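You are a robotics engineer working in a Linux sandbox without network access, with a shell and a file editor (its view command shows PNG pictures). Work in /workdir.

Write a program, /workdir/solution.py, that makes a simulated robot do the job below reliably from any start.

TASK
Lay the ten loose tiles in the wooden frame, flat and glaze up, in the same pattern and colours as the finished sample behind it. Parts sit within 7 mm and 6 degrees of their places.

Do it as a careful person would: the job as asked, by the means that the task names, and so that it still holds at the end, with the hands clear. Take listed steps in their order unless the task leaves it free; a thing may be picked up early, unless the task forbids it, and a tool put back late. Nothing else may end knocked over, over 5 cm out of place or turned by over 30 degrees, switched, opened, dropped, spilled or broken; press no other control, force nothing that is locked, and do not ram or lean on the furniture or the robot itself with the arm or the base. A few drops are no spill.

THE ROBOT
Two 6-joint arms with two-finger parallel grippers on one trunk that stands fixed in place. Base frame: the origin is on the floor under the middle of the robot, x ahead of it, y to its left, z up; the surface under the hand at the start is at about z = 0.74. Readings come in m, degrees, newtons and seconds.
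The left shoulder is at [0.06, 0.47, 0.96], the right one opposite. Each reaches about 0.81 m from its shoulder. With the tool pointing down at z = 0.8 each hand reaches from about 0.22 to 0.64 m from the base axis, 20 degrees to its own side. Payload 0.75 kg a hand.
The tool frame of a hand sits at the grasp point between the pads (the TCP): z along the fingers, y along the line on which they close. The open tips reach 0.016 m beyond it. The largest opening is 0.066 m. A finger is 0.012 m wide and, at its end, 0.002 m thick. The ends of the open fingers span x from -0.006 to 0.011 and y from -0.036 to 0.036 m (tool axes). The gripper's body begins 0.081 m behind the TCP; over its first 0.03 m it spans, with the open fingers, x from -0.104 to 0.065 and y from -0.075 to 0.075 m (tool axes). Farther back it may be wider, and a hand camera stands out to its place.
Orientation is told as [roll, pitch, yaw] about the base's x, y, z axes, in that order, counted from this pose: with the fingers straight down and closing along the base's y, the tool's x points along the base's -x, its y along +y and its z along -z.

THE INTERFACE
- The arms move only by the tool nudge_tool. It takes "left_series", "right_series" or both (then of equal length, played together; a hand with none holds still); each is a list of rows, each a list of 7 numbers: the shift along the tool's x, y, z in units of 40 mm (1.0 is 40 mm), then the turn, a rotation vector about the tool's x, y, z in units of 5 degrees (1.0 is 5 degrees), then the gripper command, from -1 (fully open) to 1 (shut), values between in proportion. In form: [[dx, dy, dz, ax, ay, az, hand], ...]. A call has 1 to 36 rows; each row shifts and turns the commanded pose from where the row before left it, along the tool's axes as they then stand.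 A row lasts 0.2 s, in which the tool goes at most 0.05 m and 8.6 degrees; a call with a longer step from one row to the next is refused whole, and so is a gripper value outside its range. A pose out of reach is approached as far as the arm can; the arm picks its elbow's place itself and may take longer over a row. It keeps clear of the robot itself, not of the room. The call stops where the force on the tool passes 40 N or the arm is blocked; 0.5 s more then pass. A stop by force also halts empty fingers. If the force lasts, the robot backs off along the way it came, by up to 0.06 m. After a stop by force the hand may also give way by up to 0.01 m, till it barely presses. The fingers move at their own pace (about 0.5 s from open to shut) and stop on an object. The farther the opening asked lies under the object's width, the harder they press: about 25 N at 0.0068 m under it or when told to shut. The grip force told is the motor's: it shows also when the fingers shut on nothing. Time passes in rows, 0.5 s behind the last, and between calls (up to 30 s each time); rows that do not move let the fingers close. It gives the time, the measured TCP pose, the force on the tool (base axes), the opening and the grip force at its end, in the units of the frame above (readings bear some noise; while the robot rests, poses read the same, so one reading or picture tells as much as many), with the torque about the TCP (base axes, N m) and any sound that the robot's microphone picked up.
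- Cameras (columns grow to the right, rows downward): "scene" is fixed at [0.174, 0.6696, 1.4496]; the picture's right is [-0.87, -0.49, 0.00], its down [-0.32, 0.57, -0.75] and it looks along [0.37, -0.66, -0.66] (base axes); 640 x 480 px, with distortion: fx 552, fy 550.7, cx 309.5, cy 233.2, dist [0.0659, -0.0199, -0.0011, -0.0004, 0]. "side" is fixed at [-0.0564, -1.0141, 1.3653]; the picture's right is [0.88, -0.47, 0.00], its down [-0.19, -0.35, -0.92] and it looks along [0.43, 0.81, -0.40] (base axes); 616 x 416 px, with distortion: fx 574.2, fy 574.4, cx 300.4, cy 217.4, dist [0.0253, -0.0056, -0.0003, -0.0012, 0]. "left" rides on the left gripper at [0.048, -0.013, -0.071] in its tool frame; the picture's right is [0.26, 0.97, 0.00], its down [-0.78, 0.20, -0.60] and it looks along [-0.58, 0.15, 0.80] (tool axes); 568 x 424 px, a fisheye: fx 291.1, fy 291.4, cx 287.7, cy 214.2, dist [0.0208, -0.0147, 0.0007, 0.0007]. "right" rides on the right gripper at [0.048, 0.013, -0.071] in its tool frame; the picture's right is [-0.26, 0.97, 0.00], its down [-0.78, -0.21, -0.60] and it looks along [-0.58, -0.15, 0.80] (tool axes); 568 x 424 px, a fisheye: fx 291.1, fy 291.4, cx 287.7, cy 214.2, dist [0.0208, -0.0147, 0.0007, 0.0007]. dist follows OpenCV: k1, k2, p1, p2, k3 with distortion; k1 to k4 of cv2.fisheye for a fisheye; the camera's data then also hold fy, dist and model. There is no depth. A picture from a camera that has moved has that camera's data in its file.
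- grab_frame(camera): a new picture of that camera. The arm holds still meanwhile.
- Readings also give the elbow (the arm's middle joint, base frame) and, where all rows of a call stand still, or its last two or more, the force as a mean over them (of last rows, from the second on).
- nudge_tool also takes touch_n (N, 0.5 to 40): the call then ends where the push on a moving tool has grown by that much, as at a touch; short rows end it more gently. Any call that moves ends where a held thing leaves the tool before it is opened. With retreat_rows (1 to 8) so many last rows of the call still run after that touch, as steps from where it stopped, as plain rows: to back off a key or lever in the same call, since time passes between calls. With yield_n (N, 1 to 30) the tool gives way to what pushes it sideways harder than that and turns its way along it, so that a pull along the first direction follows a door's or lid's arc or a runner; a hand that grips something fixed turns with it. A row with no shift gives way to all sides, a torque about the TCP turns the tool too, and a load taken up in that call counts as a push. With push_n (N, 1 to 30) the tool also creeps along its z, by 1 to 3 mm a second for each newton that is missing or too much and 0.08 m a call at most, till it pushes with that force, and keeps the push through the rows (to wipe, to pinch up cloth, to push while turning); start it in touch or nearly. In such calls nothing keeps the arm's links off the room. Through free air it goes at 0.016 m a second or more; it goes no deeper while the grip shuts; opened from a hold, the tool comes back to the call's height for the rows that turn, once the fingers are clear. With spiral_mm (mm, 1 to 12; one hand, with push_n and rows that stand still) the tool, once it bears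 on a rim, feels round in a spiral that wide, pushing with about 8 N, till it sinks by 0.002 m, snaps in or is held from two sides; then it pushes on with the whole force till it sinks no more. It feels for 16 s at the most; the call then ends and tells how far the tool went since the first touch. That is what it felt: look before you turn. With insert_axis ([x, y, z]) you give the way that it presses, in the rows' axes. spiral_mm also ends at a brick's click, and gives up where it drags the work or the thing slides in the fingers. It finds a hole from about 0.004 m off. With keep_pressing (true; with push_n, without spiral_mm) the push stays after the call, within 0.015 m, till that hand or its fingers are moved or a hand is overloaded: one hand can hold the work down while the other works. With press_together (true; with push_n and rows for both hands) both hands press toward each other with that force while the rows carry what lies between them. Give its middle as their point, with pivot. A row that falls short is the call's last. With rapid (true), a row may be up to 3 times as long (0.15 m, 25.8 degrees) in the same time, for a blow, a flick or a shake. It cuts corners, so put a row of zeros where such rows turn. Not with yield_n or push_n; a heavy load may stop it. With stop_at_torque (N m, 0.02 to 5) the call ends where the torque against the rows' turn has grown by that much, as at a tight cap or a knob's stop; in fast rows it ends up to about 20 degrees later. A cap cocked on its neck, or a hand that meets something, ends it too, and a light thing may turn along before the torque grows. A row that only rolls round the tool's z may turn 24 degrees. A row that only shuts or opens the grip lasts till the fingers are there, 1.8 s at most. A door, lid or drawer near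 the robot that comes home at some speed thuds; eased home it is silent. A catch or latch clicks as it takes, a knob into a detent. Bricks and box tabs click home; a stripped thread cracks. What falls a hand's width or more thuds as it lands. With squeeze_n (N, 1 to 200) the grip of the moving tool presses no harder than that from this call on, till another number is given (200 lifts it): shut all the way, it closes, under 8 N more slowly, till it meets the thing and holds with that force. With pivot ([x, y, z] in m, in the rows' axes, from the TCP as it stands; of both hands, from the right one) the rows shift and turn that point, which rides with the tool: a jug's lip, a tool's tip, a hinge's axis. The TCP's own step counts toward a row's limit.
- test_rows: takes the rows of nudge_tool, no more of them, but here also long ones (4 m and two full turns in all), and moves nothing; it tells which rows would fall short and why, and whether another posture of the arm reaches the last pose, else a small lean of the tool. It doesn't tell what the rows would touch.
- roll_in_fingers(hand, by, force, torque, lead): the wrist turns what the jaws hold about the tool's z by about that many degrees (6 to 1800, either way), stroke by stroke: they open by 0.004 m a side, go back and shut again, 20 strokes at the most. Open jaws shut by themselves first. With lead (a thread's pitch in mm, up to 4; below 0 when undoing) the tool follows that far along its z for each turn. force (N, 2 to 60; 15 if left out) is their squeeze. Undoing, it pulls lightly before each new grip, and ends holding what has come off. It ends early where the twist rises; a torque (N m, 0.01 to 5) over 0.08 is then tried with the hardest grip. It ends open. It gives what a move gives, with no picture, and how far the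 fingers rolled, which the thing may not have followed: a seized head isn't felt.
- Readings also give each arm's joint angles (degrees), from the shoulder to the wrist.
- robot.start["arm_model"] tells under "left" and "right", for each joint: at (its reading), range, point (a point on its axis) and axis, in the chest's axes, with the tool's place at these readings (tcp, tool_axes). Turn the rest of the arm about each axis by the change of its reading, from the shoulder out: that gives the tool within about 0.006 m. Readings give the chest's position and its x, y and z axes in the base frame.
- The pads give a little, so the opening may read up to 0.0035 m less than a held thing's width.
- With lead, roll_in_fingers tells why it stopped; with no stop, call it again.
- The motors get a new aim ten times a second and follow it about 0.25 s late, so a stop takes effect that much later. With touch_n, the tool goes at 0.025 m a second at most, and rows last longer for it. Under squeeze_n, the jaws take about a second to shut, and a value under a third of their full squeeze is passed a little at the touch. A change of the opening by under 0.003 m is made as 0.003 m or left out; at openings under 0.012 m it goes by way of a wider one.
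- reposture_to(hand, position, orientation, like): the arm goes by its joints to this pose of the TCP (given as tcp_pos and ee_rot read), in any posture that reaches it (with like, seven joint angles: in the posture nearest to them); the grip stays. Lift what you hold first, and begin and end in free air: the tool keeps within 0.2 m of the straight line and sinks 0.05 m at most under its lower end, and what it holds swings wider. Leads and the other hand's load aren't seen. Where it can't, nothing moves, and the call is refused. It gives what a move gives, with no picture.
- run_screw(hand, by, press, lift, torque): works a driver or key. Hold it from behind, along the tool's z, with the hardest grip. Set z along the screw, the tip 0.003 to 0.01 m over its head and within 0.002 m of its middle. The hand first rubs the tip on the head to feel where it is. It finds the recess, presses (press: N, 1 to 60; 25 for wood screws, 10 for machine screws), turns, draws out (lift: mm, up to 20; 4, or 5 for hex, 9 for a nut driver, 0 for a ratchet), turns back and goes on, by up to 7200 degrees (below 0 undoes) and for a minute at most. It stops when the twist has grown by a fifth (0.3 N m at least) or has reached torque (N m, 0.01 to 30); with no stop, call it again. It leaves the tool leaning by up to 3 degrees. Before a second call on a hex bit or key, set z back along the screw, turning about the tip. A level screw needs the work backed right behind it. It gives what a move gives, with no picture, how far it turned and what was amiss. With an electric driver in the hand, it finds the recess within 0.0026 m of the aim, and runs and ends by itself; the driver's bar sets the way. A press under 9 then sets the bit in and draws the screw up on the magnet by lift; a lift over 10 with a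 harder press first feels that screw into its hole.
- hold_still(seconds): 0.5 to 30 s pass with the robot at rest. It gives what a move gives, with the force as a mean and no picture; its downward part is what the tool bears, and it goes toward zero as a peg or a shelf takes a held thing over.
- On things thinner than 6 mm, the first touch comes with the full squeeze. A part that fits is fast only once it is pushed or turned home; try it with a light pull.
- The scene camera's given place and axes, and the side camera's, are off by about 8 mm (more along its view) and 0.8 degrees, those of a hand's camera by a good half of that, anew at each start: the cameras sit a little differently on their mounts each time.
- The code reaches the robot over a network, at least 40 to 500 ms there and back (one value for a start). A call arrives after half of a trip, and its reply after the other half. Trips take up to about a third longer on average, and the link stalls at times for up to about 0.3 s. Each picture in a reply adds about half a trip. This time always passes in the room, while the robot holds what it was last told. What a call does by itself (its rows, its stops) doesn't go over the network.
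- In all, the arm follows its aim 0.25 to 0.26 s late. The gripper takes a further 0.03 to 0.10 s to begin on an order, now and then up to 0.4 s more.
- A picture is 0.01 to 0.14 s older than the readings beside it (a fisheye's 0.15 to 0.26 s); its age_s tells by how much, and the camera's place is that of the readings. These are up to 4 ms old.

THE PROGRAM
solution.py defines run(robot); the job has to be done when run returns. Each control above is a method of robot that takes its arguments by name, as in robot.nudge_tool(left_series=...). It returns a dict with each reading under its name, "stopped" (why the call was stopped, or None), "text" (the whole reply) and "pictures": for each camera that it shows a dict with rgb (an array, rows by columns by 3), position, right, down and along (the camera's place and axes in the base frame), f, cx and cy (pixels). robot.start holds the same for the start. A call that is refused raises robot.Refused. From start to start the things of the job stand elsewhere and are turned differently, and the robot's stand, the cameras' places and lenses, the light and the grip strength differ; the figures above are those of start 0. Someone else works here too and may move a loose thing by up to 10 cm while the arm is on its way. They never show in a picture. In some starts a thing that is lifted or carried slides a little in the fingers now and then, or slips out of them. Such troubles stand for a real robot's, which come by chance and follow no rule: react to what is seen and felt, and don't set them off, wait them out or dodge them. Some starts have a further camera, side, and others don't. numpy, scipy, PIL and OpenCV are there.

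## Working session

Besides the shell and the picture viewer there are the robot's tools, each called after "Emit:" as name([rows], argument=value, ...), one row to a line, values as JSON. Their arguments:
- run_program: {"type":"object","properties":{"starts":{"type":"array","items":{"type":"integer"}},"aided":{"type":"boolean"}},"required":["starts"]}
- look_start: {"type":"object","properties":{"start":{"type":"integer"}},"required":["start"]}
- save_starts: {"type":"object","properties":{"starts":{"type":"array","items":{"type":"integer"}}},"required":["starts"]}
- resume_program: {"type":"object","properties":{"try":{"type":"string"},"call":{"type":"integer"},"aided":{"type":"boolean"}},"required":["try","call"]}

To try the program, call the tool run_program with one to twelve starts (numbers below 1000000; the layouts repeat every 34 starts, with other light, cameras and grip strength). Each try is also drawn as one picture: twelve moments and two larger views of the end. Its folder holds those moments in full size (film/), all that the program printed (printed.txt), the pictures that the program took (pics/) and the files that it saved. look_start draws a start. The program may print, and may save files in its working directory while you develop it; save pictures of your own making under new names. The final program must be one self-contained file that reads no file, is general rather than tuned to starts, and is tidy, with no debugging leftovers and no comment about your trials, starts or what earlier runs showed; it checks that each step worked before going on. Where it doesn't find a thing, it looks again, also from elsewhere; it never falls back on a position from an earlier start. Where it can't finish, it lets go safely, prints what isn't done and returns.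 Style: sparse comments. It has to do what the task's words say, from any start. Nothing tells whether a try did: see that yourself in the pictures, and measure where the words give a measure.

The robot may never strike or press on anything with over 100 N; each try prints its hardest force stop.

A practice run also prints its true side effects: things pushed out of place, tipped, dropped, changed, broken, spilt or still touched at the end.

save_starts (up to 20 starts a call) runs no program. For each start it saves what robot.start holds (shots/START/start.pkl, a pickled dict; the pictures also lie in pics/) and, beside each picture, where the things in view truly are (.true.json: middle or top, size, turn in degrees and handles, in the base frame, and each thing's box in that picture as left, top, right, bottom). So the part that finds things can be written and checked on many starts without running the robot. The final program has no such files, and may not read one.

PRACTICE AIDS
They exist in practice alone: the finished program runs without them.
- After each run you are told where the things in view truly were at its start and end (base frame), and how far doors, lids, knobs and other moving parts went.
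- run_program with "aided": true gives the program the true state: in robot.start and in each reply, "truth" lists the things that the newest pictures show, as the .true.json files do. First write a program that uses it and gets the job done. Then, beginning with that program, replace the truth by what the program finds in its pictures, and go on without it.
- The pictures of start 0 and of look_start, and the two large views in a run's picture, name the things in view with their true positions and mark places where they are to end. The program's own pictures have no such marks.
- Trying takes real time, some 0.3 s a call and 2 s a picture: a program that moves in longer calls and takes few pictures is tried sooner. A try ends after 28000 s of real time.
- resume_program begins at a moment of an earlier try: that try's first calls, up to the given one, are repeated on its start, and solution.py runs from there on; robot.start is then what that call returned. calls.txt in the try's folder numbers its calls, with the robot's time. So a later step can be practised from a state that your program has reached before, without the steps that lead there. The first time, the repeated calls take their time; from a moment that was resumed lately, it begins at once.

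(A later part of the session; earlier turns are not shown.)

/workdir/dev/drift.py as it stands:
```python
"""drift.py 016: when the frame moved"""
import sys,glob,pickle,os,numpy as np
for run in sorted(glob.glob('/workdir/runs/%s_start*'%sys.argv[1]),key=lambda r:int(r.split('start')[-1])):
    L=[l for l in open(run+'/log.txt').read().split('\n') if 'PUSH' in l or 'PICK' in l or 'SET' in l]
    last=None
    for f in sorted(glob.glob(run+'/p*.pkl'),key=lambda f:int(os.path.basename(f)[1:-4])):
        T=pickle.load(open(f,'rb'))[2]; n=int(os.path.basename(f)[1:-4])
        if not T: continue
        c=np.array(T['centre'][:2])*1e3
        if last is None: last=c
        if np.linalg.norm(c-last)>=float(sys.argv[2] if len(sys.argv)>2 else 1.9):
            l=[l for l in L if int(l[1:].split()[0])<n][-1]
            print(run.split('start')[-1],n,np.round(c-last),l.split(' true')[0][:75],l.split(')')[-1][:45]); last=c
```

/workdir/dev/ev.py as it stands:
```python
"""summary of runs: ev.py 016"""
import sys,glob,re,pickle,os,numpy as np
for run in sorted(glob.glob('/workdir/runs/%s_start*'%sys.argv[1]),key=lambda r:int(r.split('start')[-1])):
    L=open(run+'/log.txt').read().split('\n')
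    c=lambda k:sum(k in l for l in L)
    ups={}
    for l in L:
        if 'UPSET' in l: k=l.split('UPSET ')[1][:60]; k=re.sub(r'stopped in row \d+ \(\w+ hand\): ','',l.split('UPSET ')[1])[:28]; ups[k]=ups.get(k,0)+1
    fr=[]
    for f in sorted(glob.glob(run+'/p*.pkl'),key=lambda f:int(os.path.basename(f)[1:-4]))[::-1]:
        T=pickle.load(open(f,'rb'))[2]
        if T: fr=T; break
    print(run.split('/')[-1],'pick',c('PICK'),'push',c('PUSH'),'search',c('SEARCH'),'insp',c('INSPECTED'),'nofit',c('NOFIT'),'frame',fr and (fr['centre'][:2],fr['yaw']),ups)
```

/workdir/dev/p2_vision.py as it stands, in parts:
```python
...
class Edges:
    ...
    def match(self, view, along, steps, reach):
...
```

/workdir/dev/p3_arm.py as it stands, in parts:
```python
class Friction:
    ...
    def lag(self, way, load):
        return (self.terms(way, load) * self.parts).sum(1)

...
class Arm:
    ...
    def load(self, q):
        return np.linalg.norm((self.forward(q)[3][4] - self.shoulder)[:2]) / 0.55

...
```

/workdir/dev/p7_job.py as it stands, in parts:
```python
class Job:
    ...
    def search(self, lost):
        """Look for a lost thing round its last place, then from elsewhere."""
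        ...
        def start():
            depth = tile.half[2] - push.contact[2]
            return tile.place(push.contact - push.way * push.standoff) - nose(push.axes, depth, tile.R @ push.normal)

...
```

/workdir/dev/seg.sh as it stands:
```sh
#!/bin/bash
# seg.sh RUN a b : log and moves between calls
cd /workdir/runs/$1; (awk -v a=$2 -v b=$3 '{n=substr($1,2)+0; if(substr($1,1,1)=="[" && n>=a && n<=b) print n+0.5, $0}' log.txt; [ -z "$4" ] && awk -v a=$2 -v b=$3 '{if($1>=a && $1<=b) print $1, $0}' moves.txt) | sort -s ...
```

Emit:
run_program(starts=[12,15,16,17,18,19,20,21,22,23,25,26], aided=true)

```text
start 12: the program ran to its end; ended at 595 s after 359 calls; force stops 0; side effects: none; picture: runs/017_start12/film.png
truly, at the start (base frame, m): oblong tile middle [0.465, 0.245, 0.757], turned -87.0 degrees; square tile middle [0.487, 0.346, 0.757], turned -29.0 degrees; oblong tile middle [0.55, -0.225, 0.757], turned -92.0 degrees; oblong tile middle [0.635, 0.245, 0.757], turned -93.0 degrees; oblong tile middle [0.635, -0.225, 0.757], turned -88.0 degrees; oblong tile middle [0.465, -0.225, 0.757], turned -86.0 degrees; oblong tile middle [0.55, 0.245, 0.757], turned -91.0 degrees; square tile middle [0.595, 0.36, 0.757], turned -94.0 degrees; square tile middle [0.595, -0.34, 0.757], turned -87.0 degrees; square tile middle [0.5, -0.34, 0.757], turned -96.0 degrees; wooden frame middle [0.545, 0.01, 0.761], turned -90.0 degrees; tile kit board middle [0.555, 0.01, 0.746], turned -90.0 degrees
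truly, at the end (base frame, m): oblong tile middle [0.469, 0.062, 0.769], turned -90.0 degrees; square tile middle [0.469, -0.014, 0.769], turned 1.0 degrees; oblong tile middle [0.599, 0.037, 0.769], turned 0.0 degrees; oblong tile middle [0.549, 0.088, 0.769], turned 0.0 degrees; oblong tile middle [0.575, -0.042, 0.769], turned -90.0 degrees; oblong tile middle [0.495, -0.068, 0.769], turned 0.0 degrees; oblong tile middle [0.524, 0.012, 0.769], turned -89.0 degrees; square tile middle [0.625, 0.088, 0.769], turned -90.0 degrees; square tile middle [0.625, -0.013, 0.769], turned -90.0 degrees; square tile middle [0.625, -0.068, 0.769], turned -90.0 degrees
All tiles are laid.
calls 359 clock 594.7

start 15: the program ran to its end; ended at 734 s after 408 calls; force stops 0; side effects: none; picture: runs/017_start15/film.png
truly, at the start (base frame, m): oblong tile middle [0.465, 0.245, 0.757], turned -87.0 degrees; square tile middle [0.487, 0.347, 0.757], turned 136.0 degrees; oblong tile middle [0.55, -0.225, 0.757], turned -92.0 degrees; oblong tile middle [0.635, 0.245, 0.757], turned -93.0 degrees; oblong tile middle [0.635, -0.225, 0.757], turned -88.0 degrees; oblong tile middle [0.465, -0.225, 0.757], turned -86.0 degrees; oblong tile middle [0.55, 0.245, 0.757], turned -91.0 degrees; square tile middle [0.609, 0.347, 0.757], turned -12.0 degrees; square tile middle [0.595, -0.34, 0.757], turned -87.0 degrees; square tile middle [0.5, -0.34, 0.757], turned -96.0 degrees; wooden frame middle [0.545, 0.01, 0.761], turned -90.0 degrees; tile kit board middle [0.555, 0.01, 0.746], turned -90.0 degrees; finished sample middle [0.827, 0.04, 0.868], turned -90.0 degrees
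truly, at the end (base frame, m): oblong tile middle [0.468, 0.063, 0.769], turned -89.0 degrees; square tile middle [0.469, -0.013, 0.769], turned -179.0 degrees; oblong tile middle [0.599, 0.038, 0.769], turned 0.0 degrees; oblong tile middle [0.548, 0.089, 0.769], turned 0.0 degrees; oblong tile middle [0.573, -0.043, 0.769], turned -90.0 degrees; oblong tile middle [0.495, -0.067, 0.769], turned 0.0 degrees; oblong tile middle [0.523, 0.013, 0.769], turned -90.0 degrees; square tile middle [0.625, 0.089, 0.769], turned 0.0 degrees; square tile middle [0.624, -0.014, 0.769], turned -91.0 degrees; square tile middle [0.626, -0.067, 0.769], turned -90.0 degrees
All tiles are laid.
calls 408 clock 733.3

start 16: the program ran to its end; ended at 689 s after 453 calls; force stops 0; side effects: none; picture: runs/017_start16/film.png
truly, at the start (base frame, m): oblong tile middle [0.465, 0.245, 0.757], turned -87.0 degrees; square tile middle [0.5, 0.36, 0.757], turned -85.0 degrees; oblong tile middle [0.55, -0.225, 0.757], turned -92.0 degrees; oblong tile middle [0.635, 0.245, 0.757], turned -93.0 degrees; oblong tile middle [0.635, -0.225, 0.757], turned -88.0 degrees; oblong tile middle [0.465, -0.225, 0.757], turned -86.0 degrees; oblong tile middle [0.55, 0.245, 0.757], turned -91.0 degrees; square tile middle [0.595, 0.36, 0.757], turned -94.0 degrees; square tile middle [0.595, -0.34, 0.757], turned -87.0 degrees; square tile middle [0.491, -0.331, 0.757], turned 125.0 degrees; wooden frame middle [0.545, 0.01, 0.761], turned -90.0 degrees; tile kit board middle [0.555, 0.01, 0.746], turned -90.0 degrees
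truly, at the end (base frame, m): oblong tile middle [0.468, 0.062, 0.769], turned -88.0 degrees; square tile middle [0.468, -0.013, 0.769], turned -88.0 degrees; oblong tile middle [0.598, 0.038, 0.769], turned 0.0 degrees; oblong tile middle [0.548, 0.089, 0.769], turned 0.0 degrees; oblong tile middle [0.572, -0.042, 0.769], turned -90.0 degrees; oblong tile middle [0.492, -0.068, 0.769], turned 0.0 degrees; oblong tile middle [0.522, 0.011, 0.769], turned -90.0 degrees; square tile middle [0.624, 0.089, 0.769], turned -90.0 degrees; square tile middle [0.622, -0.012, 0.769], turned -90.0 degrees; square tile middle [0.622, -0.066, 0.769], turned 89.0 degrees
All tiles are laid.
calls 453 clock 688.5

start 17: the program ran to its end; ended at 603 s after 382 calls; force stops 0; side effects: none; picture: runs/017_start17/film.png
truly, at the start (base frame, m): oblong tile middle [0.465, 0.245, 0.757], turned -87.0 degrees; square tile middle [0.5, 0.36, 0.757], turned -85.0 degrees; oblong tile middle [0.55, -0.225, 0.757], turned -92.0 degrees; oblong tile middle [0.635, 0.245, 0.757], turned -93.0 degrees; oblong tile middle [0.635, -0.225, 0.757], turned -88.0 degrees; oblong tile middle [0.458, -0.235, 0.757], turned -54.0 degrees; oblong tile middle [0.55, 0.245, 0.757], turned -91.0 degrees; square tile middle [0.595, 0.36, 0.757], turned -94.0 degrees; square tile middle [0.595, -0.34, 0.757], turned -87.0 degrees; square tile middle [0.5, -0.34, 0.757], turned -96.0 degrees; wooden frame middle [0.545, 0.01, 0.761], turned -90.0 degrees; tile kit board middle [0.555, 0.01, 0.746], turned -90.0 degrees
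truly, at the end (base frame, m): oblong tile middle [0.467, 0.063, 0.769], turned -90.0 degrees; square tile middle [0.466, -0.013, 0.769], turned -90.0 degrees; oblong tile middle [0.598, 0.038, 0.769], turned 0.0 degrees; oblong tile middle [0.547, 0.088, 0.769], turned 0.0 degrees; oblong tile middle [0.573, -0.043, 0.769], turned -90.0 degrees; oblong tile middle [0.492, -0.067, 0.769], turned 1.0 degrees; oblong tile middle [0.522, 0.011, 0.769], turned -90.0 degrees; square tile middle [0.623, 0.088, 0.769], turned -90.0 degrees; square tile middle [0.624, -0.012, 0.769], turned -90.0 degrees; square tile middle [0.623, -0.068, 0.769], turned -90.0 degrees
All tiles are laid.
calls 382 clock 603.3

start 18: the program ran to its end; ended at 580 s after 441 calls; force stops 0; side effects: none; picture: runs/017_start18/film.png
truly, at the start (base frame, m): oblong tile middle [0.465, 0.195, 0.757], turned -87.0 degrees; square tile middle [0.5, 0.31, 0.757], turned -85.0 degrees; oblong tile middle [0.55, -0.275, 0.757], turned -92.0 degrees; oblong tile middle [0.635, 0.195, 0.757], turned -93.0 degrees; oblong tile middle [0.635, -0.275, 0.757], turned -88.0 degrees; oblong tile middle [0.449, -0.282, 0.757], turned 85.0 degrees; oblong tile middle [0.55, 0.195, 0.757], turned -91.0 degrees; square tile middle [0.595, 0.31, 0.757], turned -94.0 degrees; square tile middle [0.596, -0.377, 0.757], turned -174.0 degrees; square tile middle [0.5, -0.39, 0.757], turned -96.0 degrees; wooden frame middle [0.545, -0.04, 0.761], turned -90.0 degrees; tile kit board middle [0.555, -0.04, 0.746], turned -90.0 degrees
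truly, at the end (base frame, m): oblong tile middle [0.468, 0.011, 0.769], turned -90.0 degrees; square tile middle [0.468, -0.069, 0.769], turned -90.0 degrees; oblong tile middle [0.599, -0.019, 0.769], turned 180.0 degrees; oblong tile middle [0.548, 0.036, 0.769], turned 1.0 degrees; oblong tile middle [0.574, -0.094, 0.769], turned -90.0 degrees; oblong tile middle [0.492, -0.12, 0.769], turned 0.0 degrees; oblong tile middle [0.522, -0.045, 0.769], turned -90.0 degrees; square tile middle [0.624, 0.036, 0.769], turned -89.0 degrees; square tile middle [0.624, -0.07, 0.769], turned 180.0 degrees; square tile middle [0.624, -0.12, 0.769], turned -90.0 degrees
All tiles are laid.
calls 441 clock 579.6

start 19: the program ran to its end; ended at 573 s after 415 calls; force stops 0; side effects: none; picture: runs/017_start19/film.png
truly, at the start (base frame, m): oblong tile middle [0.465, 0.245, 0.757], turned -87.0 degrees; square tile middle [0.5, 0.36, 0.757], turned -85.0 degrees; oblong tile middle [0.55, -0.225, 0.757], turned -92.0 degrees; oblong tile middle [0.635, 0.245, 0.757], turned -93.0 degrees; oblong tile middle [0.635, -0.225, 0.757], turned -88.0 degrees; oblong tile middle [0.45, -0.21, 0.757], turned -175.0 degrees; oblong tile middle [0.55, 0.245, 0.757], turned -91.0 degrees; square tile middle [0.595, 0.36, 0.757], turned -94.0 degrees; square tile middle [0.595, -0.34, 0.757], turned -87.0 degrees; square tile middle [0.5, -0.34, 0.757], turned -96.0 degrees; wooden frame middle [0.545, 0.01, 0.761], turned -90.0 degrees; tile kit board middle [0.555, 0.01, 0.746], turned -90.0 degrees
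truly, at the end (base frame, m): oblong tile middle [0.467, 0.063, 0.769], turned -90.0 degrees; square tile middle [0.467, -0.012, 0.769], turned -90.0 degrees; oblong tile middle [0.597, 0.039, 0.769], turned 0.0 degrees; oblong tile middle [0.547, 0.089, 0.769], turned 0.0 degrees; oblong tile middle [0.571, -0.043, 0.769], turned -90.0 degrees; oblong tile middle [0.492, -0.067, 0.769], turned 180.0 degrees; oblong tile middle [0.52, 0.013, 0.769], turned -89.0 degrees; square tile middle [0.623, 0.089, 0.769], turned -90.0 degrees; square tile middle [0.623, -0.011, 0.769], turned -90.0 degrees; square tile middle [0.622, -0.068, 0.769], turned -90.0 degrees
All tiles are laid.
calls 415 clock 573.4

start 20: the program ran to its end; ended at 616 s after 450 calls; force stops 0; side effects: none; picture: runs/017_start20/film.png
truly, at the start (base frame, m): oblong tile middle [0.465, 0.245, 0.757], turned -87.0 degrees; square tile middle [0.5, 0.36, 0.757], turned -85.0 degrees; oblong tile middle [0.55, -0.225, 0.757], turned -92.0 degrees; oblong tile middle [0.635, 0.245, 0.757], turned -93.0 degrees; oblong tile middle [0.654, -0.246, 0.757], turned -8.0 degrees; oblong tile middle [0.465, -0.225, 0.757], turned -86.0 degrees; oblong tile middle [0.55, 0.245, 0.757], turned -91.0 degrees; square tile middle [0.595, 0.36, 0.757], turned -94.0 degrees; square tile middle [0.613, -0.329, 0.757], turned 157.0 degrees; square tile middle [0.5, -0.34, 0.757], turned -96.0 degrees; wooden frame middle [0.545, 0.01, 0.761], turned -90.0 degrees; tile kit board middle [0.555, 0.01, 0.746], turned -90.0 degrees
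truly, at the end (base frame, m): oblong tile middle [0.47, 0.062, 0.769], turned -90.0 degrees; square tile middle [0.467, -0.014, 0.769], turned -91.0 degrees; oblong tile middle [0.598, 0.038, 0.769], turned 0.0 degrees; oblong tile middle [0.547, 0.089, 0.769], turned 0.0 degrees; oblong tile middle [0.574, -0.041, 0.769], turned 90.0 degrees; oblong tile middle [0.493, -0.068, 0.769], turned 0.0 degrees; oblong tile middle [0.521, 0.012, 0.769], turned -91.0 degrees; square tile middle [0.623, 0.089, 0.769], turned -90.0 degrees; square tile middle [0.624, -0.015, 0.769], turned 180.0 degrees; square tile middle [0.624, -0.067, 0.769], turned -90.0 degrees
All tiles are laid.
calls 450 clock 615.7

start 21: the program ran to its end; ended at 564 s after 406 calls; force stops 0; side effects: none; picture: runs/017_start21/film.png
truly, at the start (base frame, m): oblong tile middle [0.465, 0.245, 0.757], turned -87.0 degrees; square tile middle [0.5, 0.36, 0.757], turned -85.0 degrees; oblong tile middle [0.55, -0.225, 0.757], turned -92.0 degrees; oblong tile middle [0.635, 0.245, 0.757], turned -93.0 degrees; oblong tile middle [0.635, -0.225, 0.757], turned -88.0 degrees; oblong tile middle [0.465, -0.225, 0.757], turned -86.0 degrees; oblong tile middle [0.55, 0.245, 0.757], turned -91.0 degrees; square tile middle [0.613, 0.349, 0.757], turned 27.0 degrees; square tile middle [0.595, -0.34, 0.757], turned -87.0 degrees; square tile middle [0.499, -0.331, 0.757], turned -34.0 degrees; wooden frame middle [0.545, 0.01, 0.761], turned -90.0 degrees; tile kit board middle [0.555, 0.01, 0.746], turned -90.0 degrees
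truly, at the end (base frame, m): oblong tile middle [0.467, 0.063, 0.769], turned -90.0 degrees; square tile middle [0.468, -0.015, 0.769], turned -91.0 degrees; oblong tile middle [0.596, 0.038, 0.769], turned 1.0 degrees; oblong tile middle [0.548, 0.089, 0.769], turned 0.0 degrees; oblong tile middle [0.573, -0.043, 0.769], turned -90.0 degrees; oblong tile middle [0.493, -0.067, 0.769], turned 0.0 degrees; oblong tile middle [0.52, 0.012, 0.769], turned -90.0 degrees; square tile middle [0.623, 0.089, 0.769], turned 0.0 degrees; square tile middle [0.623, -0.014, 0.769], turned -91.0 degrees; square tile middle [0.623, -0.068, 0.769], turned -1.0 degrees
All tiles are laid.
calls 406 clock 564.4

start 22: the program ran to its end; ended at 596 s after 450 calls; force stops 0; side effects: none; picture: runs/017_start22/film.png
truly, at the start (base frame, m): oblong tile middle [0.465, 0.245, 0.757], turned -87.0 degrees; square tile middle [0.5, 0.36, 0.757], turned -85.0 degrees; oblong tile middle [0.55, -0.225, 0.757], turned -92.0 degrees; oblong tile middle [0.635, 0.245, 0.757], turned -93.0 degrees; oblong tile middle [0.647, -0.22, 0.757], turned -76.0 degrees; oblong tile middle [0.465, -0.225, 0.757], turned -86.0 degrees; oblong tile middle [0.55, 0.245, 0.757], turned -91.0 degrees; square tile middle [0.595, 0.36, 0.757], turned -94.0 degrees; square tile middle [0.595, -0.34, 0.757], turned -87.0 degrees; square tile middle [0.5, -0.34, 0.757], turned -96.0 degrees; wooden frame middle [0.545, 0.01, 0.761], turned -90.0 degrees; tile kit board middle [0.555, 0.01, 0.746], turned -90.0 degrees
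truly, at the end (base frame, m): oblong tile middle [0.468, 0.062, 0.769], turned -90.0 degrees; square tile middle [0.468, -0.014, 0.769], turned -90.0 degrees; oblong tile middle [0.596, 0.038, 0.769], turned 0.0 degrees; oblong tile middle [0.548, 0.089, 0.769], turned 0.0 degrees; oblong tile middle [0.573, -0.042, 0.769], turned -90.0 degrees; oblong tile middle [0.493, -0.068, 0.769], turned 0.0 degrees; oblong tile middle [0.521, 0.011, 0.769], turned -89.0 degrees; square tile middle [0.624, 0.089, 0.769], turned -90.0 degrees; square tile middle [0.624, -0.012, 0.769], turned -90.0 degrees; square tile middle [0.623, -0.067, 0.769], turned -90.0 degrees
All tiles are laid.
calls 450 clock 595.7

start 23: the program ran to its end; ended at 608 s after 455 calls; force stops 0; side effects: none; picture: runs/017_start23/film.png
truly, at the start (base frame, m): oblong tile middle [0.465, 0.245, 0.757], turned -87.0 degrees; square tile middle [0.5, 0.36, 0.757], turned -85.0 degrees; oblong tile middle [0.55, -0.225, 0.757], turned -92.0 degrees; oblong tile middle [0.635, 0.245, 0.757], turned -93.0 degrees; oblong tile middle [0.654, -0.223, 0.757], turned -84.0 degrees; oblong tile middle [0.465, -0.225, 0.757], turned -86.0 degrees; oblong tile middle [0.55, 0.245, 0.757], turned -91.0 degrees; square tile middle [0.595, 0.36, 0.757], turned -94.0 degrees; square tile middle [0.609, -0.354, 0.757], turned -101.0 degrees; square tile middle [0.485, -0.353, 0.757], turned 172.0 degrees; wooden frame middle [0.545, 0.01, 0.761], turned -90.0 degrees; tile kit board middle [0.555, 0.01, 0.746], turned -90.0 degrees
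truly, at the end (base frame, m): oblong tile middle [0.467, 0.063, 0.769], turned -90.0 degrees; square tile middle [0.467, -0.013, 0.769], turned -90.0 degrees; oblong tile middle [0.598, 0.038, 0.769], turned 0.0 degrees; oblong tile middle [0.547, 0.089, 0.769], turned 0.0 degrees; oblong tile middle [0.572, -0.042, 0.769], turned -90.0 degrees; oblong tile middle [0.493, -0.067, 0.769], turned 0.0 degrees; oblong tile middle [0.52, 0.011, 0.769], turned -90.0 degrees; square tile middle [0.623, 0.088, 0.769], turned -90.0 degrees; square tile middle [0.623, -0.014, 0.769], turned -92.0 degrees; square tile middle [0.623, -0.065, 0.769], turned -180.0 degrees
All tiles are laid.
calls 455 clock 607.7

start 25: the program ran to its end; ended at 170 s after 112 calls; force stops 0; side effects: none; picture: runs/017_start25/film.png
truly, at the start (base frame, m): oblong tile middle [0.515, 0.245, 0.757], turned -87.0 degrees; square tile middle [0.55, 0.36, 0.757], turned -85.0 degrees; oblong tile middle [0.583, -0.192, 0.757], turned -90.0 degrees; oblong tile middle [0.685, 0.245, 0.757], turned -93.0 degrees; oblong tile middle [0.685, -0.225, 0.757], turned -88.0 degrees; oblong tile middle [0.515, -0.225, 0.757], turned -86.0 degrees; oblong tile middle [0.6, 0.245, 0.757], turned -91.0 degrees; square tile middle [0.645, 0.36, 0.757], turned -94.0 degrees; square tile middle [0.645, -0.34, 0.757], turned -87.0 degrees; square tile middle [0.54, -0.327, 0.757], turned 161.0 degrees; wooden frame middle [0.595, 0.01, 0.761], turned -90.0 degrees; tile kit board middle [0.605, 0.01, 0.746], turned -90.0 degrees
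truly, at the end (base frame, m): oblong tile middle [0.515, 0.245, 0.757], turned -87.0 degrees; square tile middle [0.55, 0.36, 0.757], turned -85.0 degrees; oblong tile middle [0.583, -0.192, 0.757], turned -90.0 degrees; oblong tile middle [0.685, 0.245, 0.757], turned -93.0 degrees; oblong tile middle [0.685, -0.225, 0.757], turned -88.0 degrees; oblong tile middle [0.515, -0.225, 0.757], turned -86.0 degrees; oblong tile middle [0.6, 0.245, 0.757], turned -91.0 degrees; square tile middle [0.668, 0.057, 0.769], turned -106.0 degrees; square tile middle [0.645, -0.34, 0.757], turned -87.0 degrees; square tile middle [0.54, -0.327, 0.757], turned 161.0 degrees
Stopped, as the yellow tile at row 1, column 1 would not go in. Not laid: the yellow tile at row 1, column 1; the white tile at row 2, column 1; the white tile at row 1, column 2; the blue tile at row 1, column 3; the yellow tile at row 1, column 4; the green tile at row 2, column 3; the green tile at row 3, column 2; the green tile at row 4, column 1; the blue tile at row 4, column 3; the white tile at row 3, column 4.
calls 112 clock 170.3

start 26: the program ran to its end; ended at 823 s after 588 calls; force stops 0; side effects: none; picture: runs/017_start26/film.png
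truly, at the start (base frame, m): oblong tile middle [0.465, 0.245, 0.757], turned -87.0 degrees; square tile middle [0.5, 0.36, 0.757], turned -85.0 degrees; oblong tile middle [0.55, -0.225, 0.757], turned -92.0 degrees; oblong tile middle [0.635, 0.245, 0.757], turned -93.0 degrees; oblong tile middle [0.635, -0.225, 0.757], turned -88.0 degrees; oblong tile middle [0.465, -0.225, 0.757], turned -86.0 degrees; oblong tile middle [0.554, 0.229, 0.757], turned 102.0 degrees; square tile middle [0.609, 0.349, 0.757], turned 163.0 degrees; square tile middle [0.584, -0.332, 0.757], turned 145.0 degrees; square tile middle [0.5, -0.34, 0.757], turned -96.0 degrees; wooden frame middle [0.545, 0.01, 0.761], turned -90.0 degrees; tile kit board middle [0.555, 0.01, 0.746], turned -90.0 degrees
truly, at the end (base frame, m): oblong tile middle [0.468, 0.064, 0.769], turned -90.0 degrees; square tile middle [0.466, -0.012, 0.769], turned -90.0 degrees; oblong tile middle [0.597, 0.038, 0.769], turned 0.0 degrees; oblong tile middle [0.547, 0.089, 0.769], turned 0.0 degrees; oblong tile middle [0.573, -0.04, 0.769], turned -90.0 degrees; oblong tile middle [0.493, -0.066, 0.769], turned 0.0 degrees; oblong tile middle [0.521, 0.013, 0.769], turned 91.0 degrees; square tile middle [0.623, 0.09, 0.769], turned 180.0 degrees; square tile middle [0.624, -0.012, 0.769], turned -180.0 degrees; square tile middle [0.624, -0.066, 0.769], turned -90.0 degrees
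All tiles are laid.
calls 588 clock 822.6
```

```bash
cd /workdir/dev; python3 ev.py 017; python3 drift.py 017 2 | cut -c1-170; ./seg.sh 017_start25 0 75 x | cut -c1-200; grep -A3 "left err" ../runs/017_start25/log.txt | head -4
```

```text
017_start12 pick 11 push 5 search 0 insp 1 nofit 0 frame ([0.546, 0.009], -90.0) {}
017_start15 pick 11 push 6 search 2 insp 2 nofit 2 frame ([0.547, 0.01], -90.0) {'something has moved': 2, 'the fingers did not get down': 1}
017_start16 pick 13 push 9 search 0 insp 1 nofit 0 frame ([0.545, 0.01], -90.0) {'the arm fell short': 2, 'the tile is not over its pla': 1, 'the fingers did not get down': 1}
017_start17 pick 11 push 6 search 0 insp 1 nofit 0 frame ([0.545, 0.01], -90.0) {}
017_start18 pick 10 push 10 search 0 insp 3 nofit 0 frame ([0.546, -0.042], -90.0) {'the tile lies otherwise than': 2, 'the fingers did not get down': 1}
017_start19 pick 12 push 5 search 2 insp 1 nofit 2 frame ([0.545, 0.01], -90.0) {'something has moved': 1, 'the tile is not over its pla': 1, 'the held thing left the tool': 1}
017_start20 pick 12 push 9 search 0 insp 3 nofit 0 frame ([0.545, 0.01], -90.0) {'the grasp failed': 1, 'the tile lies otherwise than': 2}
017_start21 pick 12 push 7 search 3 insp 2 nofit 0 frame ([0.545, 0.01], -90.0) {'something has moved': 1, 'the tile lies otherwise than': 1}
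017_start22 pick 12 push 8 search 0 insp 1 nofit 0 frame ([0.545, 0.01], -90.0) {}
017_start23 pick 11 push 9 search 2 insp 2 nofit 0 frame ([0.545, 0.01], -90.0) {'something has moved': 1}
017_start25 pick 1 push 4 search 8 insp 0 nofit 0 frame ([0.595, 0.01], -90.0) {'something has moved': 1}
017_start26 pick 15 push 19 search 11 insp 3 nofit 7 frame ([0.545, 0.011], -90.0) {'the tile lies otherwise than': 4, 'something has moved': 1, 'the held thing left the tool': 3, 'the fingers did not get down': 1}
15 258 [2. 0.] [255 461s] PICK left G2#1(4.4,237.6,-7.0 y88.9 t0.0 fit0.64/4)  az-90 lean35 cost 0.01 pt [0.0, 0.0, 0.0] op
18 159 [ 0. -2.] [156 200s] PUSH left W2#2(49.9,26.8,5.0 y-0.0 t0.0 fit0.71/35)  az-41 lean47 cost 0.84 dir-90 len3.5 at [10.
[5 13s]   look l fit 0.79 tip [-85.5,251.1,161.9]
[5 13s]   stock 7 readings 0
[7 16s]   look l fit 0.84 tip [-75.0,86.2,115.7]
[7 16s]   stock 8 readings 1
[9 22s]   look l fit 0.85 tip [-61.3,220.1,75.8]
[9 22s]   stock 10 readings 1
[12 32s]   look r fit 0.73 tip [-87.1,-274.3,151.2]
[12 32s]   stock 10 readings 1
[14 35s]   look r fit 0.77 tip [-76.2,-85.5,121.5]
[14 35s]   stock 10 readings 2
[16 41s]   look r fit 0.78 tip [-61.6,-223.6,76.4]
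[16 41s]   stock 10 readings 2
[18 46s]   stock 10 readings 3
[18 46s] SURVEY frame [596.0,4.0,764.0] 0.1 readings 3 
[18 46s] left err [0.32,0.1,-0.28,-1.19,-2.08,-0.49] [-3.42,-1.53,-0.59] [-0.42,0.01,0.05] [-9.44,-8.27,2.02]
[18 46s] right err [0.44,0.17,-0.05,1.28,5.18,-1.09] [-5.65,0.48,4.57] [-0.02,0.13,-0.05] [21.7,-15.17,2.47]
[18 46s] 
[18 46s] PICK left Y1#4(50.2,352.3,-7.0 y86.1 t0.0 fit0.79/24) az-3 lean47 cost 2.64 pt [0.0,11.0,0.0] open 66.0
[20 53s]   look l fit 0.69 tip [37.6,352.4,36.4] Y1#4(50.1,351.9,-7.0 y86.1 t0.0 fit0.48/20) true+(-0.1,-1.9,0.0 y-0.1 t0)
[26 59s]   look l fit 0.52 tip [39.0,351.0,-6.5] Y1#4(50.5,352.2,-7.0 y85.7 t0.0 fit0.38/14) true+(-0.5,-2.2,0.0 y0.3 t0)
[29 63s]   look l fit 0.82 tip [39.5,349.0,33.4] Y1#4(49.1,348.7,34.4 y85.8 t1.9 fit0.59/9) true+(0.9,-2.7,-1.4 y0.2 t3)
[29 63s] SET the yellow tile at row 1,column 1 slot [78.0,78.0,5.0] hold [-6.89,0.33,6.62] gap 48.7
[31 67s]   look l fit 0.73 tip [49.6,72.5,36.5] Y1#4(58.7,72.5,36.2 y90.3 t2.8 fit0.79/5) true+(0.3,-0.5,-1.2 y-0.3 t2)
[31 67s]   landing [68.5,79.0,5.0] lift 5.5 cost 2.1
[35 71s]   look l fit 0.72 tip [50.4,73.3,18.7] Y1#4(59.7,73.5,18.9 y90.2 t0.8 fit0.71/5) true+(-0.7,-0.5,0.1 y-0.2 t1)
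[35 71s]   landing [68.5,79.0,5.0] lift 5.0 cost 2.08
[38 73s]   look l fit 0.74 tip [52.7,73.1,10.6] Y1#4(61.7,73.3,10.8 y90.3 t0.6 fit0.72/5) true+(-0.7,-0.3,-0.8 y-0.3 t1)
[38 73s]   landing [68.5,79.0,5.0] lift 5.5 cost 2.08
[41 76s]   look l fit 0.69 tip [61.5,77.8,15.0] Y1#4(70.6,78.2,15.4 y91.0 t0.9 fit0.62/6) true+(0.4,-0.2,-0.4 y0.0 t2)
[41 76s]   landing [68.4,79.1,5.0] lift 5.0 cost 2.08
[44 79s]   look l fit 0.69 tip [63.5,76.1,12.9] Y1#4(72.6,76.4,13.3 y91.1 t1.0 fit0.65/5) true+(-0.6,-0.4,-0.3 y-0.1 t1)
[48 82s]   look l fit 0.74 tip [73.4,67.0,43.2] Y1#4(75.8,70.0,5.0 y93.7 t0.0 fit0.62/20) true+(0.2,-0.0,0.0 y-0.7 t0)
[48 82s]   misfit [8.27,3.68]
[48 82s] PUSH left Y1#4(75.8,70.0,5.0 y93.7 t0.0 fit0.62/20) true+(0.2,-0.0,0.0 y-0.7 t0) az-33 lean47 cost 0.38 dir23 len4.0 at [12.0,25.0,0.3]
[50 88s]   look l fit 0.71 tip [40.6,77.8,37.4] Y1#4(77.5,70.7,5.0 y93.5 t0.0 fit0.57/25) true+(-1.5,-0.7,0.0 y-0.5 t0)
[55 93s]   look l fit 0.78 tip [42.8,79.0,5.3] Y1#4(78.1,69.9,5.0 y92.6 t0.0 fit0.40/1) true+(-2.1,0.1,0.0 y0.4 t0)
[59 97s]   look l fit 0.72 tip [45.5,80.1,38.2] Y1#4(79.8,70.5,5.0 y90.6 t0.0 fit0.52/24) true+(-1.8,-0.5,0.0 y0.4 t0)
[59 97s] PUSH left Y1#4(79.8,70.5,5.0 y90.6 t0.0 fit0.52/24) true+(-1.8,-0.5,0.0 y0.4 t0) az-30 lean54 cost 1.75 dir-89 len23.0 at [25.0,-15.0,2.4]
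[61 100s]   look l fit 0.73 tip [93.1,99.2,38.9] Y1#4(79.0,70.3,5.0 y90.2 t0.0 fit0.58/24) true+(-1.0,-0.3,0.0 y0.8 t0)
[66 105s]   look l fit 0.61 tip [94.0,99.3,7.5] Y1#4(79.6,69.4,5.0 y90.3 t0.0 fit0.46/39) true+(-1.6,0.6,0.0 y0.7 t0)
[70 110s] UPSET something has moved
[70 110s]   look l fit 0.62 tip [98.7,74.8,40.0] Y1#4(79.1,49.5,5.0 y90.4 t0.0 fit0.03/18)LOST true+(-1.1,20.5,0.0 y0.6 t0)
[70 110s] RECOVER
[72 112s]   look l fit 0.68 tip [98.9,74.9,40.5]
[72 112s] SEARCH Y1#4(79.2,49.5,5.0 y90.4 t0.0 fit0.03/18)LOST true+(-1.2,20.5,0.0 y0.6 t0)
[74 116s]   look l fit 0.68 tip [-73.7,136.1,139.8]
[18 46s] left err [0.32, 0.1, -0.28, -1.19, -2.08, -0.49] [-3.42, -1.53, -0.59] [-0.42, 0.01, 0.05] [-9.44, -8.27, 2.02]
[18 46s] right err [0.44, 0.17, -0.05, 1.28, 5.18, -1.09] [-5.65, 0.48, 4.57] [-0.02, 0.13, -0.05] [21.7, -15.17, 2.47]
[18 46s] 
   the yellow tile at row 1, column 1 <- Y1#4 
```

```bash
cd /workdir/dev; ./seg.sh 017_start25 74 112 x | cut -c1-200;  ./seg.sh 017_start25 38 48 | cut -c1-200
```

```text
[74 116s]   look l fit 0.68 tip [-73.7,136.1,139.8]
[76 121s]   look l fit 0.84 tip [-25.7,161.2,116.4]
[76 121s]   -> Y1#4(78.9,70.4,5.0 y0.8 t0.0 fit0.03/18) true+(-0.9,-0.4,0.0 y0.2 t0)
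[76 121s] PUSH left Y1#4(78.9,70.4,5.0 y0.8 t0.0 fit0.03/18) true+(-0.9,-0.4,0.0 y0.2 t0) az-30 lean54 cost 1.91 dir-88 len23.0 at [15.0,25.0,2.4]
[78 126s]   look l fit 0.72 tip [92.6,99.4,36.6] Y1#4(79.1,70.2,5.0 y0.6 t0.0 fit0.54/32) true+(-1.1,-0.2,0.0 y0.4 t0)
[83 131s]   look l fit 0.60 tip [93.9,96.7,9.0] Y1#4(79.8,69.1,5.0 y0.3 t0.0 fit0.44/39) true+(-1.8,-0.1,0.0 y0.7 t0)
[87 137s]   look l fit 0.78 tip [96.4,76.6,39.0] Y1#4(74.5,51.8,5.0 y-12.9 t0.0 fit0.71/15) true+(-0.5,-0.8,0.0 y0.9 t0)
[87 137s] PUSH left Y1#4(74.5,51.8,5.0 y-12.9 t0.0 fit0.71/15) true+(-0.5,-0.8,0.0 y0.9 t0) az-31 lean54 cost 0.94 dir-92 len6.0 at [15.0,25.0,0.3]
[89 138s]   look l fit 0.78 tip [93.3,81.4,39.4] Y1#4(74.6,51.7,5.0 y-12.9 t0.0 fit0.70/19) true+(-0.6,-0.7,0.0 y0.9 t0)
[94 144s]   look l fit 0.74 tip [94.3,83.1,5.3] Y1#4(75.7,50.3,5.0 y-12.9 t0.0 fit0.57/29) true+(-1.7,0.7,0.0 y0.9 t0)
[97 148s]   look l fit 0.78 tip [96.7,71.3,38.4] Y1#4(73.6,48.4,5.0 y-16.4 t0.0 fit0.74/16) true+(-0.6,-1.4,0.0 y0.4 t0)
[97 148s] SEARCH Y1#4(73.6,48.4,5.0 y-16.4 t0.0 fit0.74/16)LOST true+(-0.6,-1.4,0.0 y0.4 t0)
[99 153s]   look l fit 0.69 tip [-77.2,136.2,137.9]
[99 153s]   -> Y1#4(73.8,47.4,5.0 y-15.6 t0.0 fit0.71/5) true+(-0.8,-0.4,0.0 y-0.4 t0)
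[99 153s] SEARCH Y1#4(73.8,47.4,5.0 y-15.6 t0.0 fit0.71/5)LOST true+(-0.8,-0.4,0.0 y-0.4 t0)
[101 155s]   look l fit 0.74 tip [-78.9,135.1,138.1]
[101 155s]   -> Y1#4(73.4,47.9,5.0 y-15.5 t0.0 fit0.76/5) true+(-0.4,-0.9,0.0 y-0.5 t0)
[101 155s] SEARCH Y1#4(73.4,47.9,5.0 y-15.5 t0.0 fit0.76/5)LOST true+(-0.4,-0.9,0.0 y-0.5 t0)
[103 157s]   look l fit 0.69 tip [-79.4,136.5,136.6]
[103 157s]   -> Y1#4(73.6,47.5,5.0 y-15.2 t0.0 fit0.72/5) true+(-0.6,-0.5,0.0 y-0.8 t0)
[103 157s] SEARCH Y1#4(73.6,47.5,5.0 y-15.2 t0.0 fit0.72/5)LOST true+(-0.6,-0.5,0.0 y-0.8 t0)
[105 159s]   look l fit 0.68 tip [-77.2,136.5,137.0]
[105 159s]   -> Y1#4(73.7,47.6,5.0 y-15.5 t0.0 fit0.70/4) true+(-0.7,-0.6,0.0 y-0.5 t0)
[105 159s] SEARCH Y1#4(73.7,47.6,5.0 y-15.5 t0.0 fit0.70/4)LOST true+(-0.7,-0.6,0.0 y-0.5 t0)
[107 161s]   look l fit 0.73 tip [-77.3,136.2,135.8]
[107 161s]   -> Y1#4(73.5,47.9,5.0 y-15.7 t0.0 fit0.75/5) true+(-0.5,-0.9,0.0 y-0.3 t0)
[107 161s] SEARCH Y1#4(73.5,47.9,5.0 y-15.7 t0.0 fit0.75/5)LOST true+(-0.5,-0.9,0.0 y-0.3 t0)
[109 163s]   look l fit 0.68 tip [-78.1,136.7,135.5]
[109 163s]   -> Y1#4(73.5,47.5,5.0 y-15.6 t0.0 fit0.76/4) true+(-0.5,-0.5,0.0 y-0.4 t0)
[109 163s] SEARCH Y1#4(73.5,47.5,5.0 y-15.6 t0.0 fit0.76/4)LOST true+(-0.5,-0.5,0.0 y-0.4 t0)
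[111 165s]   look l fit 0.70 tip [-78.4,136.6,136.0]
[111 165s]   -> Y1#4(73.4,47.5,5.0 y-15.4 t0.0 fit0.77/4) true+(-0.4,-0.5,0.0 y-0.6 t0)
[111 165s] STUCK the yellow tile at row 1,column 1 would not go in
[112 170s] END cpu 16.2
[38 73s]   look l fit 0.74 tip [52.7,73.1,10.6] Y1#4(61.7,73.3,10.8 y90.3 t0.6 fit0.72/5) true+(-0.7,-0.3,-0.8 y-0.3 t1)
[38 73s]   landing [68.5,79.0,5.0] lift 5.5 cost 2.08
39 l 0 dq [-0.71,0.72,-1.19,0.0,0.0,0.0] miss [0.06,0.35,-0.58,0.01,-0.14,-0.37] lag [0.08,0.06,-0.1,0.53,0.11,-0.46] mm [0.44,-1.01,-0.34] q5 -38
40 l 0 dq [-0.03,-0.25,0.4,0.0,0.0,0.0] miss [-0.01,0.38,-1.69,0.97,-1.0,-1.03] lag [0.07,2.0,-1.48,1.5,-0.89,-1.49] mm [2.11,-1.01,4.68] q5 -39
[41 76s]   look l fit 0.69 tip [61.5,77.8,15.0] Y1#4(70.6,78.2,15.4 y91.0 t0.9 fit0.62/6) true+(0.4,-0.2,-0.4 y0.0 t2)
[41 76s]   landing [68.4,79.1,5.0] lift 5.0 cost 2.08
42 l 0 dq [0.06,0.19,0.42,0.0,0.0,0.0] miss [-0.11,0.73,-1.36,0.42,0.13,-0.69] lag [-0.21,0.36,-1.87,1.92,-0.76,-2.17] mm [2.69,-1.74,0.08] q5 -39
43 l 0 dq [0.03,-0.81,1.42,0.0,0.0,0.0] miss [-0.03,1.01,-2.34,0.28,-0.41,-0.11] lag [-0.24,2.63,-2.89,2.2,-1.17,-2.28] mm [4.24,-2.7,3.25] q5 -40
[44 79s]   look l fit 0.69 tip [63.5,76.1,12.9] Y1#4(72.6,76.4,13.3 y91.1 t1.0 fit0.65/5) true+(-0.6,-0.4,-0.3 y-0.1 t1)
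47 l 1 dq [0.0,-1.72,1.32,0.0,0.0,0.0] miss [0.08,0.34,-0.81,-1.03,0.46,1.09] lag [-0.15,1.98,-0.71,0.98,-0.36,-0.79] mm [3.0,-2.79,3.99] q5 -39
[48 82s]   look l fit 0.74 tip [73.4,67.0,43.2] Y1#4(75.8,70.0,5.0 y93.7 t0.0 fit0.62/20) true+(0.2,-0.0,0.0 y-0.7 t0)
[48 82s]   misfit [8.27,3.68]
[48 82s] PUSH left Y1#4(75.8,70.0,5.0 y93.7 t0.0 fit0.62/20) true+(0.2,-0.0,0.0 y-0.7 t0) az-33 lean47 cost 0.38 dir23 len4.0 at [12.0,25.0,0.3]
```

```bash
cd /workdir/dev; cat > lagq.py <<'E'
import re,ast,glob,sys,numpy as np
np.set_printoptions(precision=2,suppress=True,linewidth=200)
rows=[]
for run in [r for g in sys.argv[1:] for r in glob.glob('/workdir/runs/%s_start*'%g)]:
    Q={}
    for l in open(run+'/replies.txt'):
        m=re.match(r"#(\d+) nudge_tool \{'(\w+)_series",l)
        if m: Q[int(m[1])]=ast.literal_eval(re.search(m[2]+r"_joint angles: (\[.*?\])",l)[1])
    for l in open(run+'/moves.txt'):
        m=re.match(r'(\d+) (\w) (\d) dq (\[.*?\]) miss (\[.*?\]) lag (\[.*?\]) mm (\[.*?\])',l)
        if m and int(m[1]) in Q: rows.append([int(m[3]),*np.array(Q[int(m[1])])[[0,1,3,4,5,6]],*ast.literal_eval(m[4]),*ast.literal_eval(m[5]),*ast.literal_eval(m[6]),*ast.literal_eval(m[7])])
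A=np.array(rows); q,dq,miss,lag,mm=A[:,1:7],A[:,7:13],A[:,13:19],A[:,19:25],A[:,25:28]
for lo,hi in((0,18),(18,24),(24,32),(32,45),(45,70),(70,140)):
    s=(q[:,2]>=lo)&(q[:,2]<hi)
    if s.sum()<3: continue
    print(lo,hi,s.sum(),'q3 lag +:',np.percentile(lag[s&(dq[:,2]>0.1),2],(10,50,90)),'-:',np.percentile(lag[s&(dq[:,2]<-0.1),2],(10,50,90)),'q2 +',np.percentile(lag[s&(dq[:,1]>0.1),1],(10,50,90)),'-',np.percentile(lag[s&(dq[:,1]<-0.1),1],(10,50,90)),'mm',np.percentile(np.linalg.norm(mm[s],axis=1),(50,90)))
E
python3 lagq.py 016 017; grep -E "^#(3[0-9]|4[0-7]) nudge" ../runs/017_start25/replies.txt | sed -E 's/.*(#[0-9]+).*left_tcp_pos: (\[[^]]*\]).*left_ee_rot: (\[[^]]*\]).*left_ft_force: (\[[^]]*\]).*left_joint angles: (\[[^]]*\]).*/\1 \2 \3 \4 \5/'; ./seg.sh 017_start25 30 38 | cut -c1-200; python3 -c "
import pickle;s=pickle.load(open('/workdir/shots/0/start.pkl','rb'));print(s['arm_model']['left']['range'])"
```

```text
24 32 47 q3 lag +: [-4.02 -2.8  -1.76] -: [-3.55 -1.95 -0.72] q2 + [-0.2   0.96  1.71] - [2.26 3.21 3.75] mm [3.21 7.48]
32 45 1220 q3 lag +: [-2.12 -1.13  0.14] -: [-1.32 -0.13  1.21] q2 + [-0.27  0.23  0.76] - [1.72 2.27 2.81] mm [2.15 5.01]
45 70 3072 q3 lag +: [-1.36 -0.64  0.25] -: [-0.51  0.2   1.09] q2 + [-0.41 -0.06  0.35] - [1.24 1.89 2.38] mm [1.96 4.48]
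70 140 2296 q3 lag +: [-0.79 -0.19  0.45] -: [-0.05  0.39  0.94] q2 + [-0.56 -0.25  0.13] - [-0.15  1.13  1.87] mm [1.97 4.3 ]
#30 [0.6512, 0.0806, 0.8162] [-5.8, -46.6, 4.2] [-7.6, 7.9, 1.4] [40.4, 64.8, 0.0, 40.9, 138.9, -41.6, -114.5]
#32 [0.6535, 0.0831, 0.8001] [-5.9, -49.0, 4.1] [1.3, -1.3, 0.5] [40.4, 65.8, 0.0, 43.2, 132.9, -38.2, -108.7]
#33 [0.6518, 0.0831, 0.7956] [-5.5, -48.7, 3.9] [-3.4, 4.7, 2.5] [40.6, 66.2, 0.0, 43.2, 132.8, -38.3, -108.4]
#34 [0.6505, 0.0816, 0.7977] [-5.6, -49.0, 3.8] [7.4, -7.2, -5.9] [40.8, 65.7, 0.0, 44.0, 132.0, -38.0, -107.7]
#36 [0.6512, 0.0831, 0.7893] [-5.2, -48.7, 3.6] [-7.1, 6.5, 3.0] [40.6, 66.7, 0.0, 43.5, 132.0, -37.8, -107.6]
#37 [0.653, 0.0814, 0.7901] [-5.4, -48.9, 3.6] [-7.8, 7.8, 1.9] [40.6, 67.3, 0.0, 42.2, 132.4, -38.1, -108.3]
#39 [0.6602, 0.086, 0.7893] [-5.6, -49.4, 4.3] [-8.7, 7.0, 3.0] [40.0, 68.3, 0.0, 40.4, 132.4, -38.2, -108.7]
#40 [0.6618, 0.086, 0.7944] [-5.7, -49.4, 4.7] [0.0, 0.8, -2.5] [39.9, 68.5, 0.0, 39.1, 133.4, -39.2, -109.7]
#42 [0.6626, 0.0851, 0.7892] [-5.5, -49.2, 4.2] [-5.4, 4.9, 4.1] [39.9, 69.4, 0.0, 38.2, 133.8, -39.1, -110.4]
#43 [0.6642, 0.0842, 0.7924] [-6.0, -49.4, 4.9] [3.9, -2.0, -3.2] [39.9, 69.6, 0.0, 37.3, 134.1, -39.5, -110.5]
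#45 [0.6697, 0.0788, 0.806] [-8.7, -50.8, 7.0] [5.6, -4.4, -2.7] [39.9, 69.7, 0.0, 35.1, 134.2, -39.3, -110.3]
#46 [0.6701, 0.0786, 0.8064] [-8.9, -51.0, 7.0] [4.2, -3.2, -2.9] [39.9, 69.7, 0.0, 35.2, 133.9, -39.2, -110.1]
#47 [0.6726, 0.0761, 0.8222] [-10.6, -52.3, 8.4] [11.8, -10.3, -4.4] [40.0, 68.3, 0.0, 35.7, 132.9, -38.7, -109.0]
30 l 1 dq [27.99,27.24,-58.5,86.85,-36.65,-71.53] miss [0.19,-0.35,0.97,0.09,0.25,0.35] lag [0.06,-0.75,1.22,0.14,0.49,0.34] mm [-3.34,-0.99,-2.34] q5 -42
[31 67s]   look l fit 0.73 tip [49.6,72.5,36.5] Y1#4(58.7,72.5,36.2 y90.3 t2.8 fit0.79/5) true+(0.3,-0.5,-1.2 y-0.3 t2)
[31 67s]   landing [68.5,79.0,5.0] lift 5.5 cost 2.1
32 l 1 dq [0.28,0.78,2.71,-6.72,3.08,6.05] miss [-0.28,0.25,-0.39,0.69,0.32,-0.25] lag [-0.28,-0.44,0.03,0.99,0.16,-0.48] mm [1.72,0.57,-1.13] q5 -38
33 l 1 dq [0.13,0.14,0.17,0.0,0.0,0.0] miss [0.0,0.23,-0.15,-0.12,-0.15,0.28] lag [-0.16,-0.24,-0.06,0.88,0.02,-0.2] mm [-0.03,0.6,-1.7] q5 -38
34 l 1 dq [0.04,-0.16,0.04,0.0,0.0,0.0] miss [0.16,-0.33,0.74,-0.76,0.32,0.73] lag [0.0,1.6,0.74,0.11,0.34,0.53] mm [-1.23,-0.83,0.47] q5 -38
[35 71s]   look l fit 0.72 tip [50.4,73.3,18.7] Y1#4(59.7,73.5,18.9 y90.2 t0.8 fit0.71/5) true+(-0.7,-0.5,0.1 y-0.2 t1)
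[35 71s]   landing [68.5,79.0,5.0] lift 5.0 cost 2.08
36 l 0 dq [-0.1,1.31,-1.01,0.0,0.0,0.0] miss [-0.05,-0.31,0.5,-0.03,0.18,0.07] lag [0.04,-0.67,1.46,0.08,0.52,0.6] mm [-0.33,0.71,0.48] q5 -38
37 l 0 dq [0.03,0.22,-0.32,0.0,0.0,0.0] miss [-0.02,0.38,-0.98,0.43,-0.27,-0.68] lag [0.01,-0.28,0.48,0.51,0.25,-0.09] mm [1.52,-1.05,1.2] q5 -38
[38 73s]   look l fit 0.74 tip [52.7,73.1,10.6] Y1#4(61.7,73.3,10.8 y90.3 t0.6 fit0.72/5) true+(-0.7,-0.3,-0.8 y-0.3 t1)
[38 73s]   landing [68.5,79.0,5.0] lift 5.5 cost 2.08
[[-175.0, 175.0], [-104.0, 70.0], [0.0, 0.0], [2.0, 178.0], [-175.0, 175.0], [-105.0, 126.0], [-175.0, 175.0]]
```

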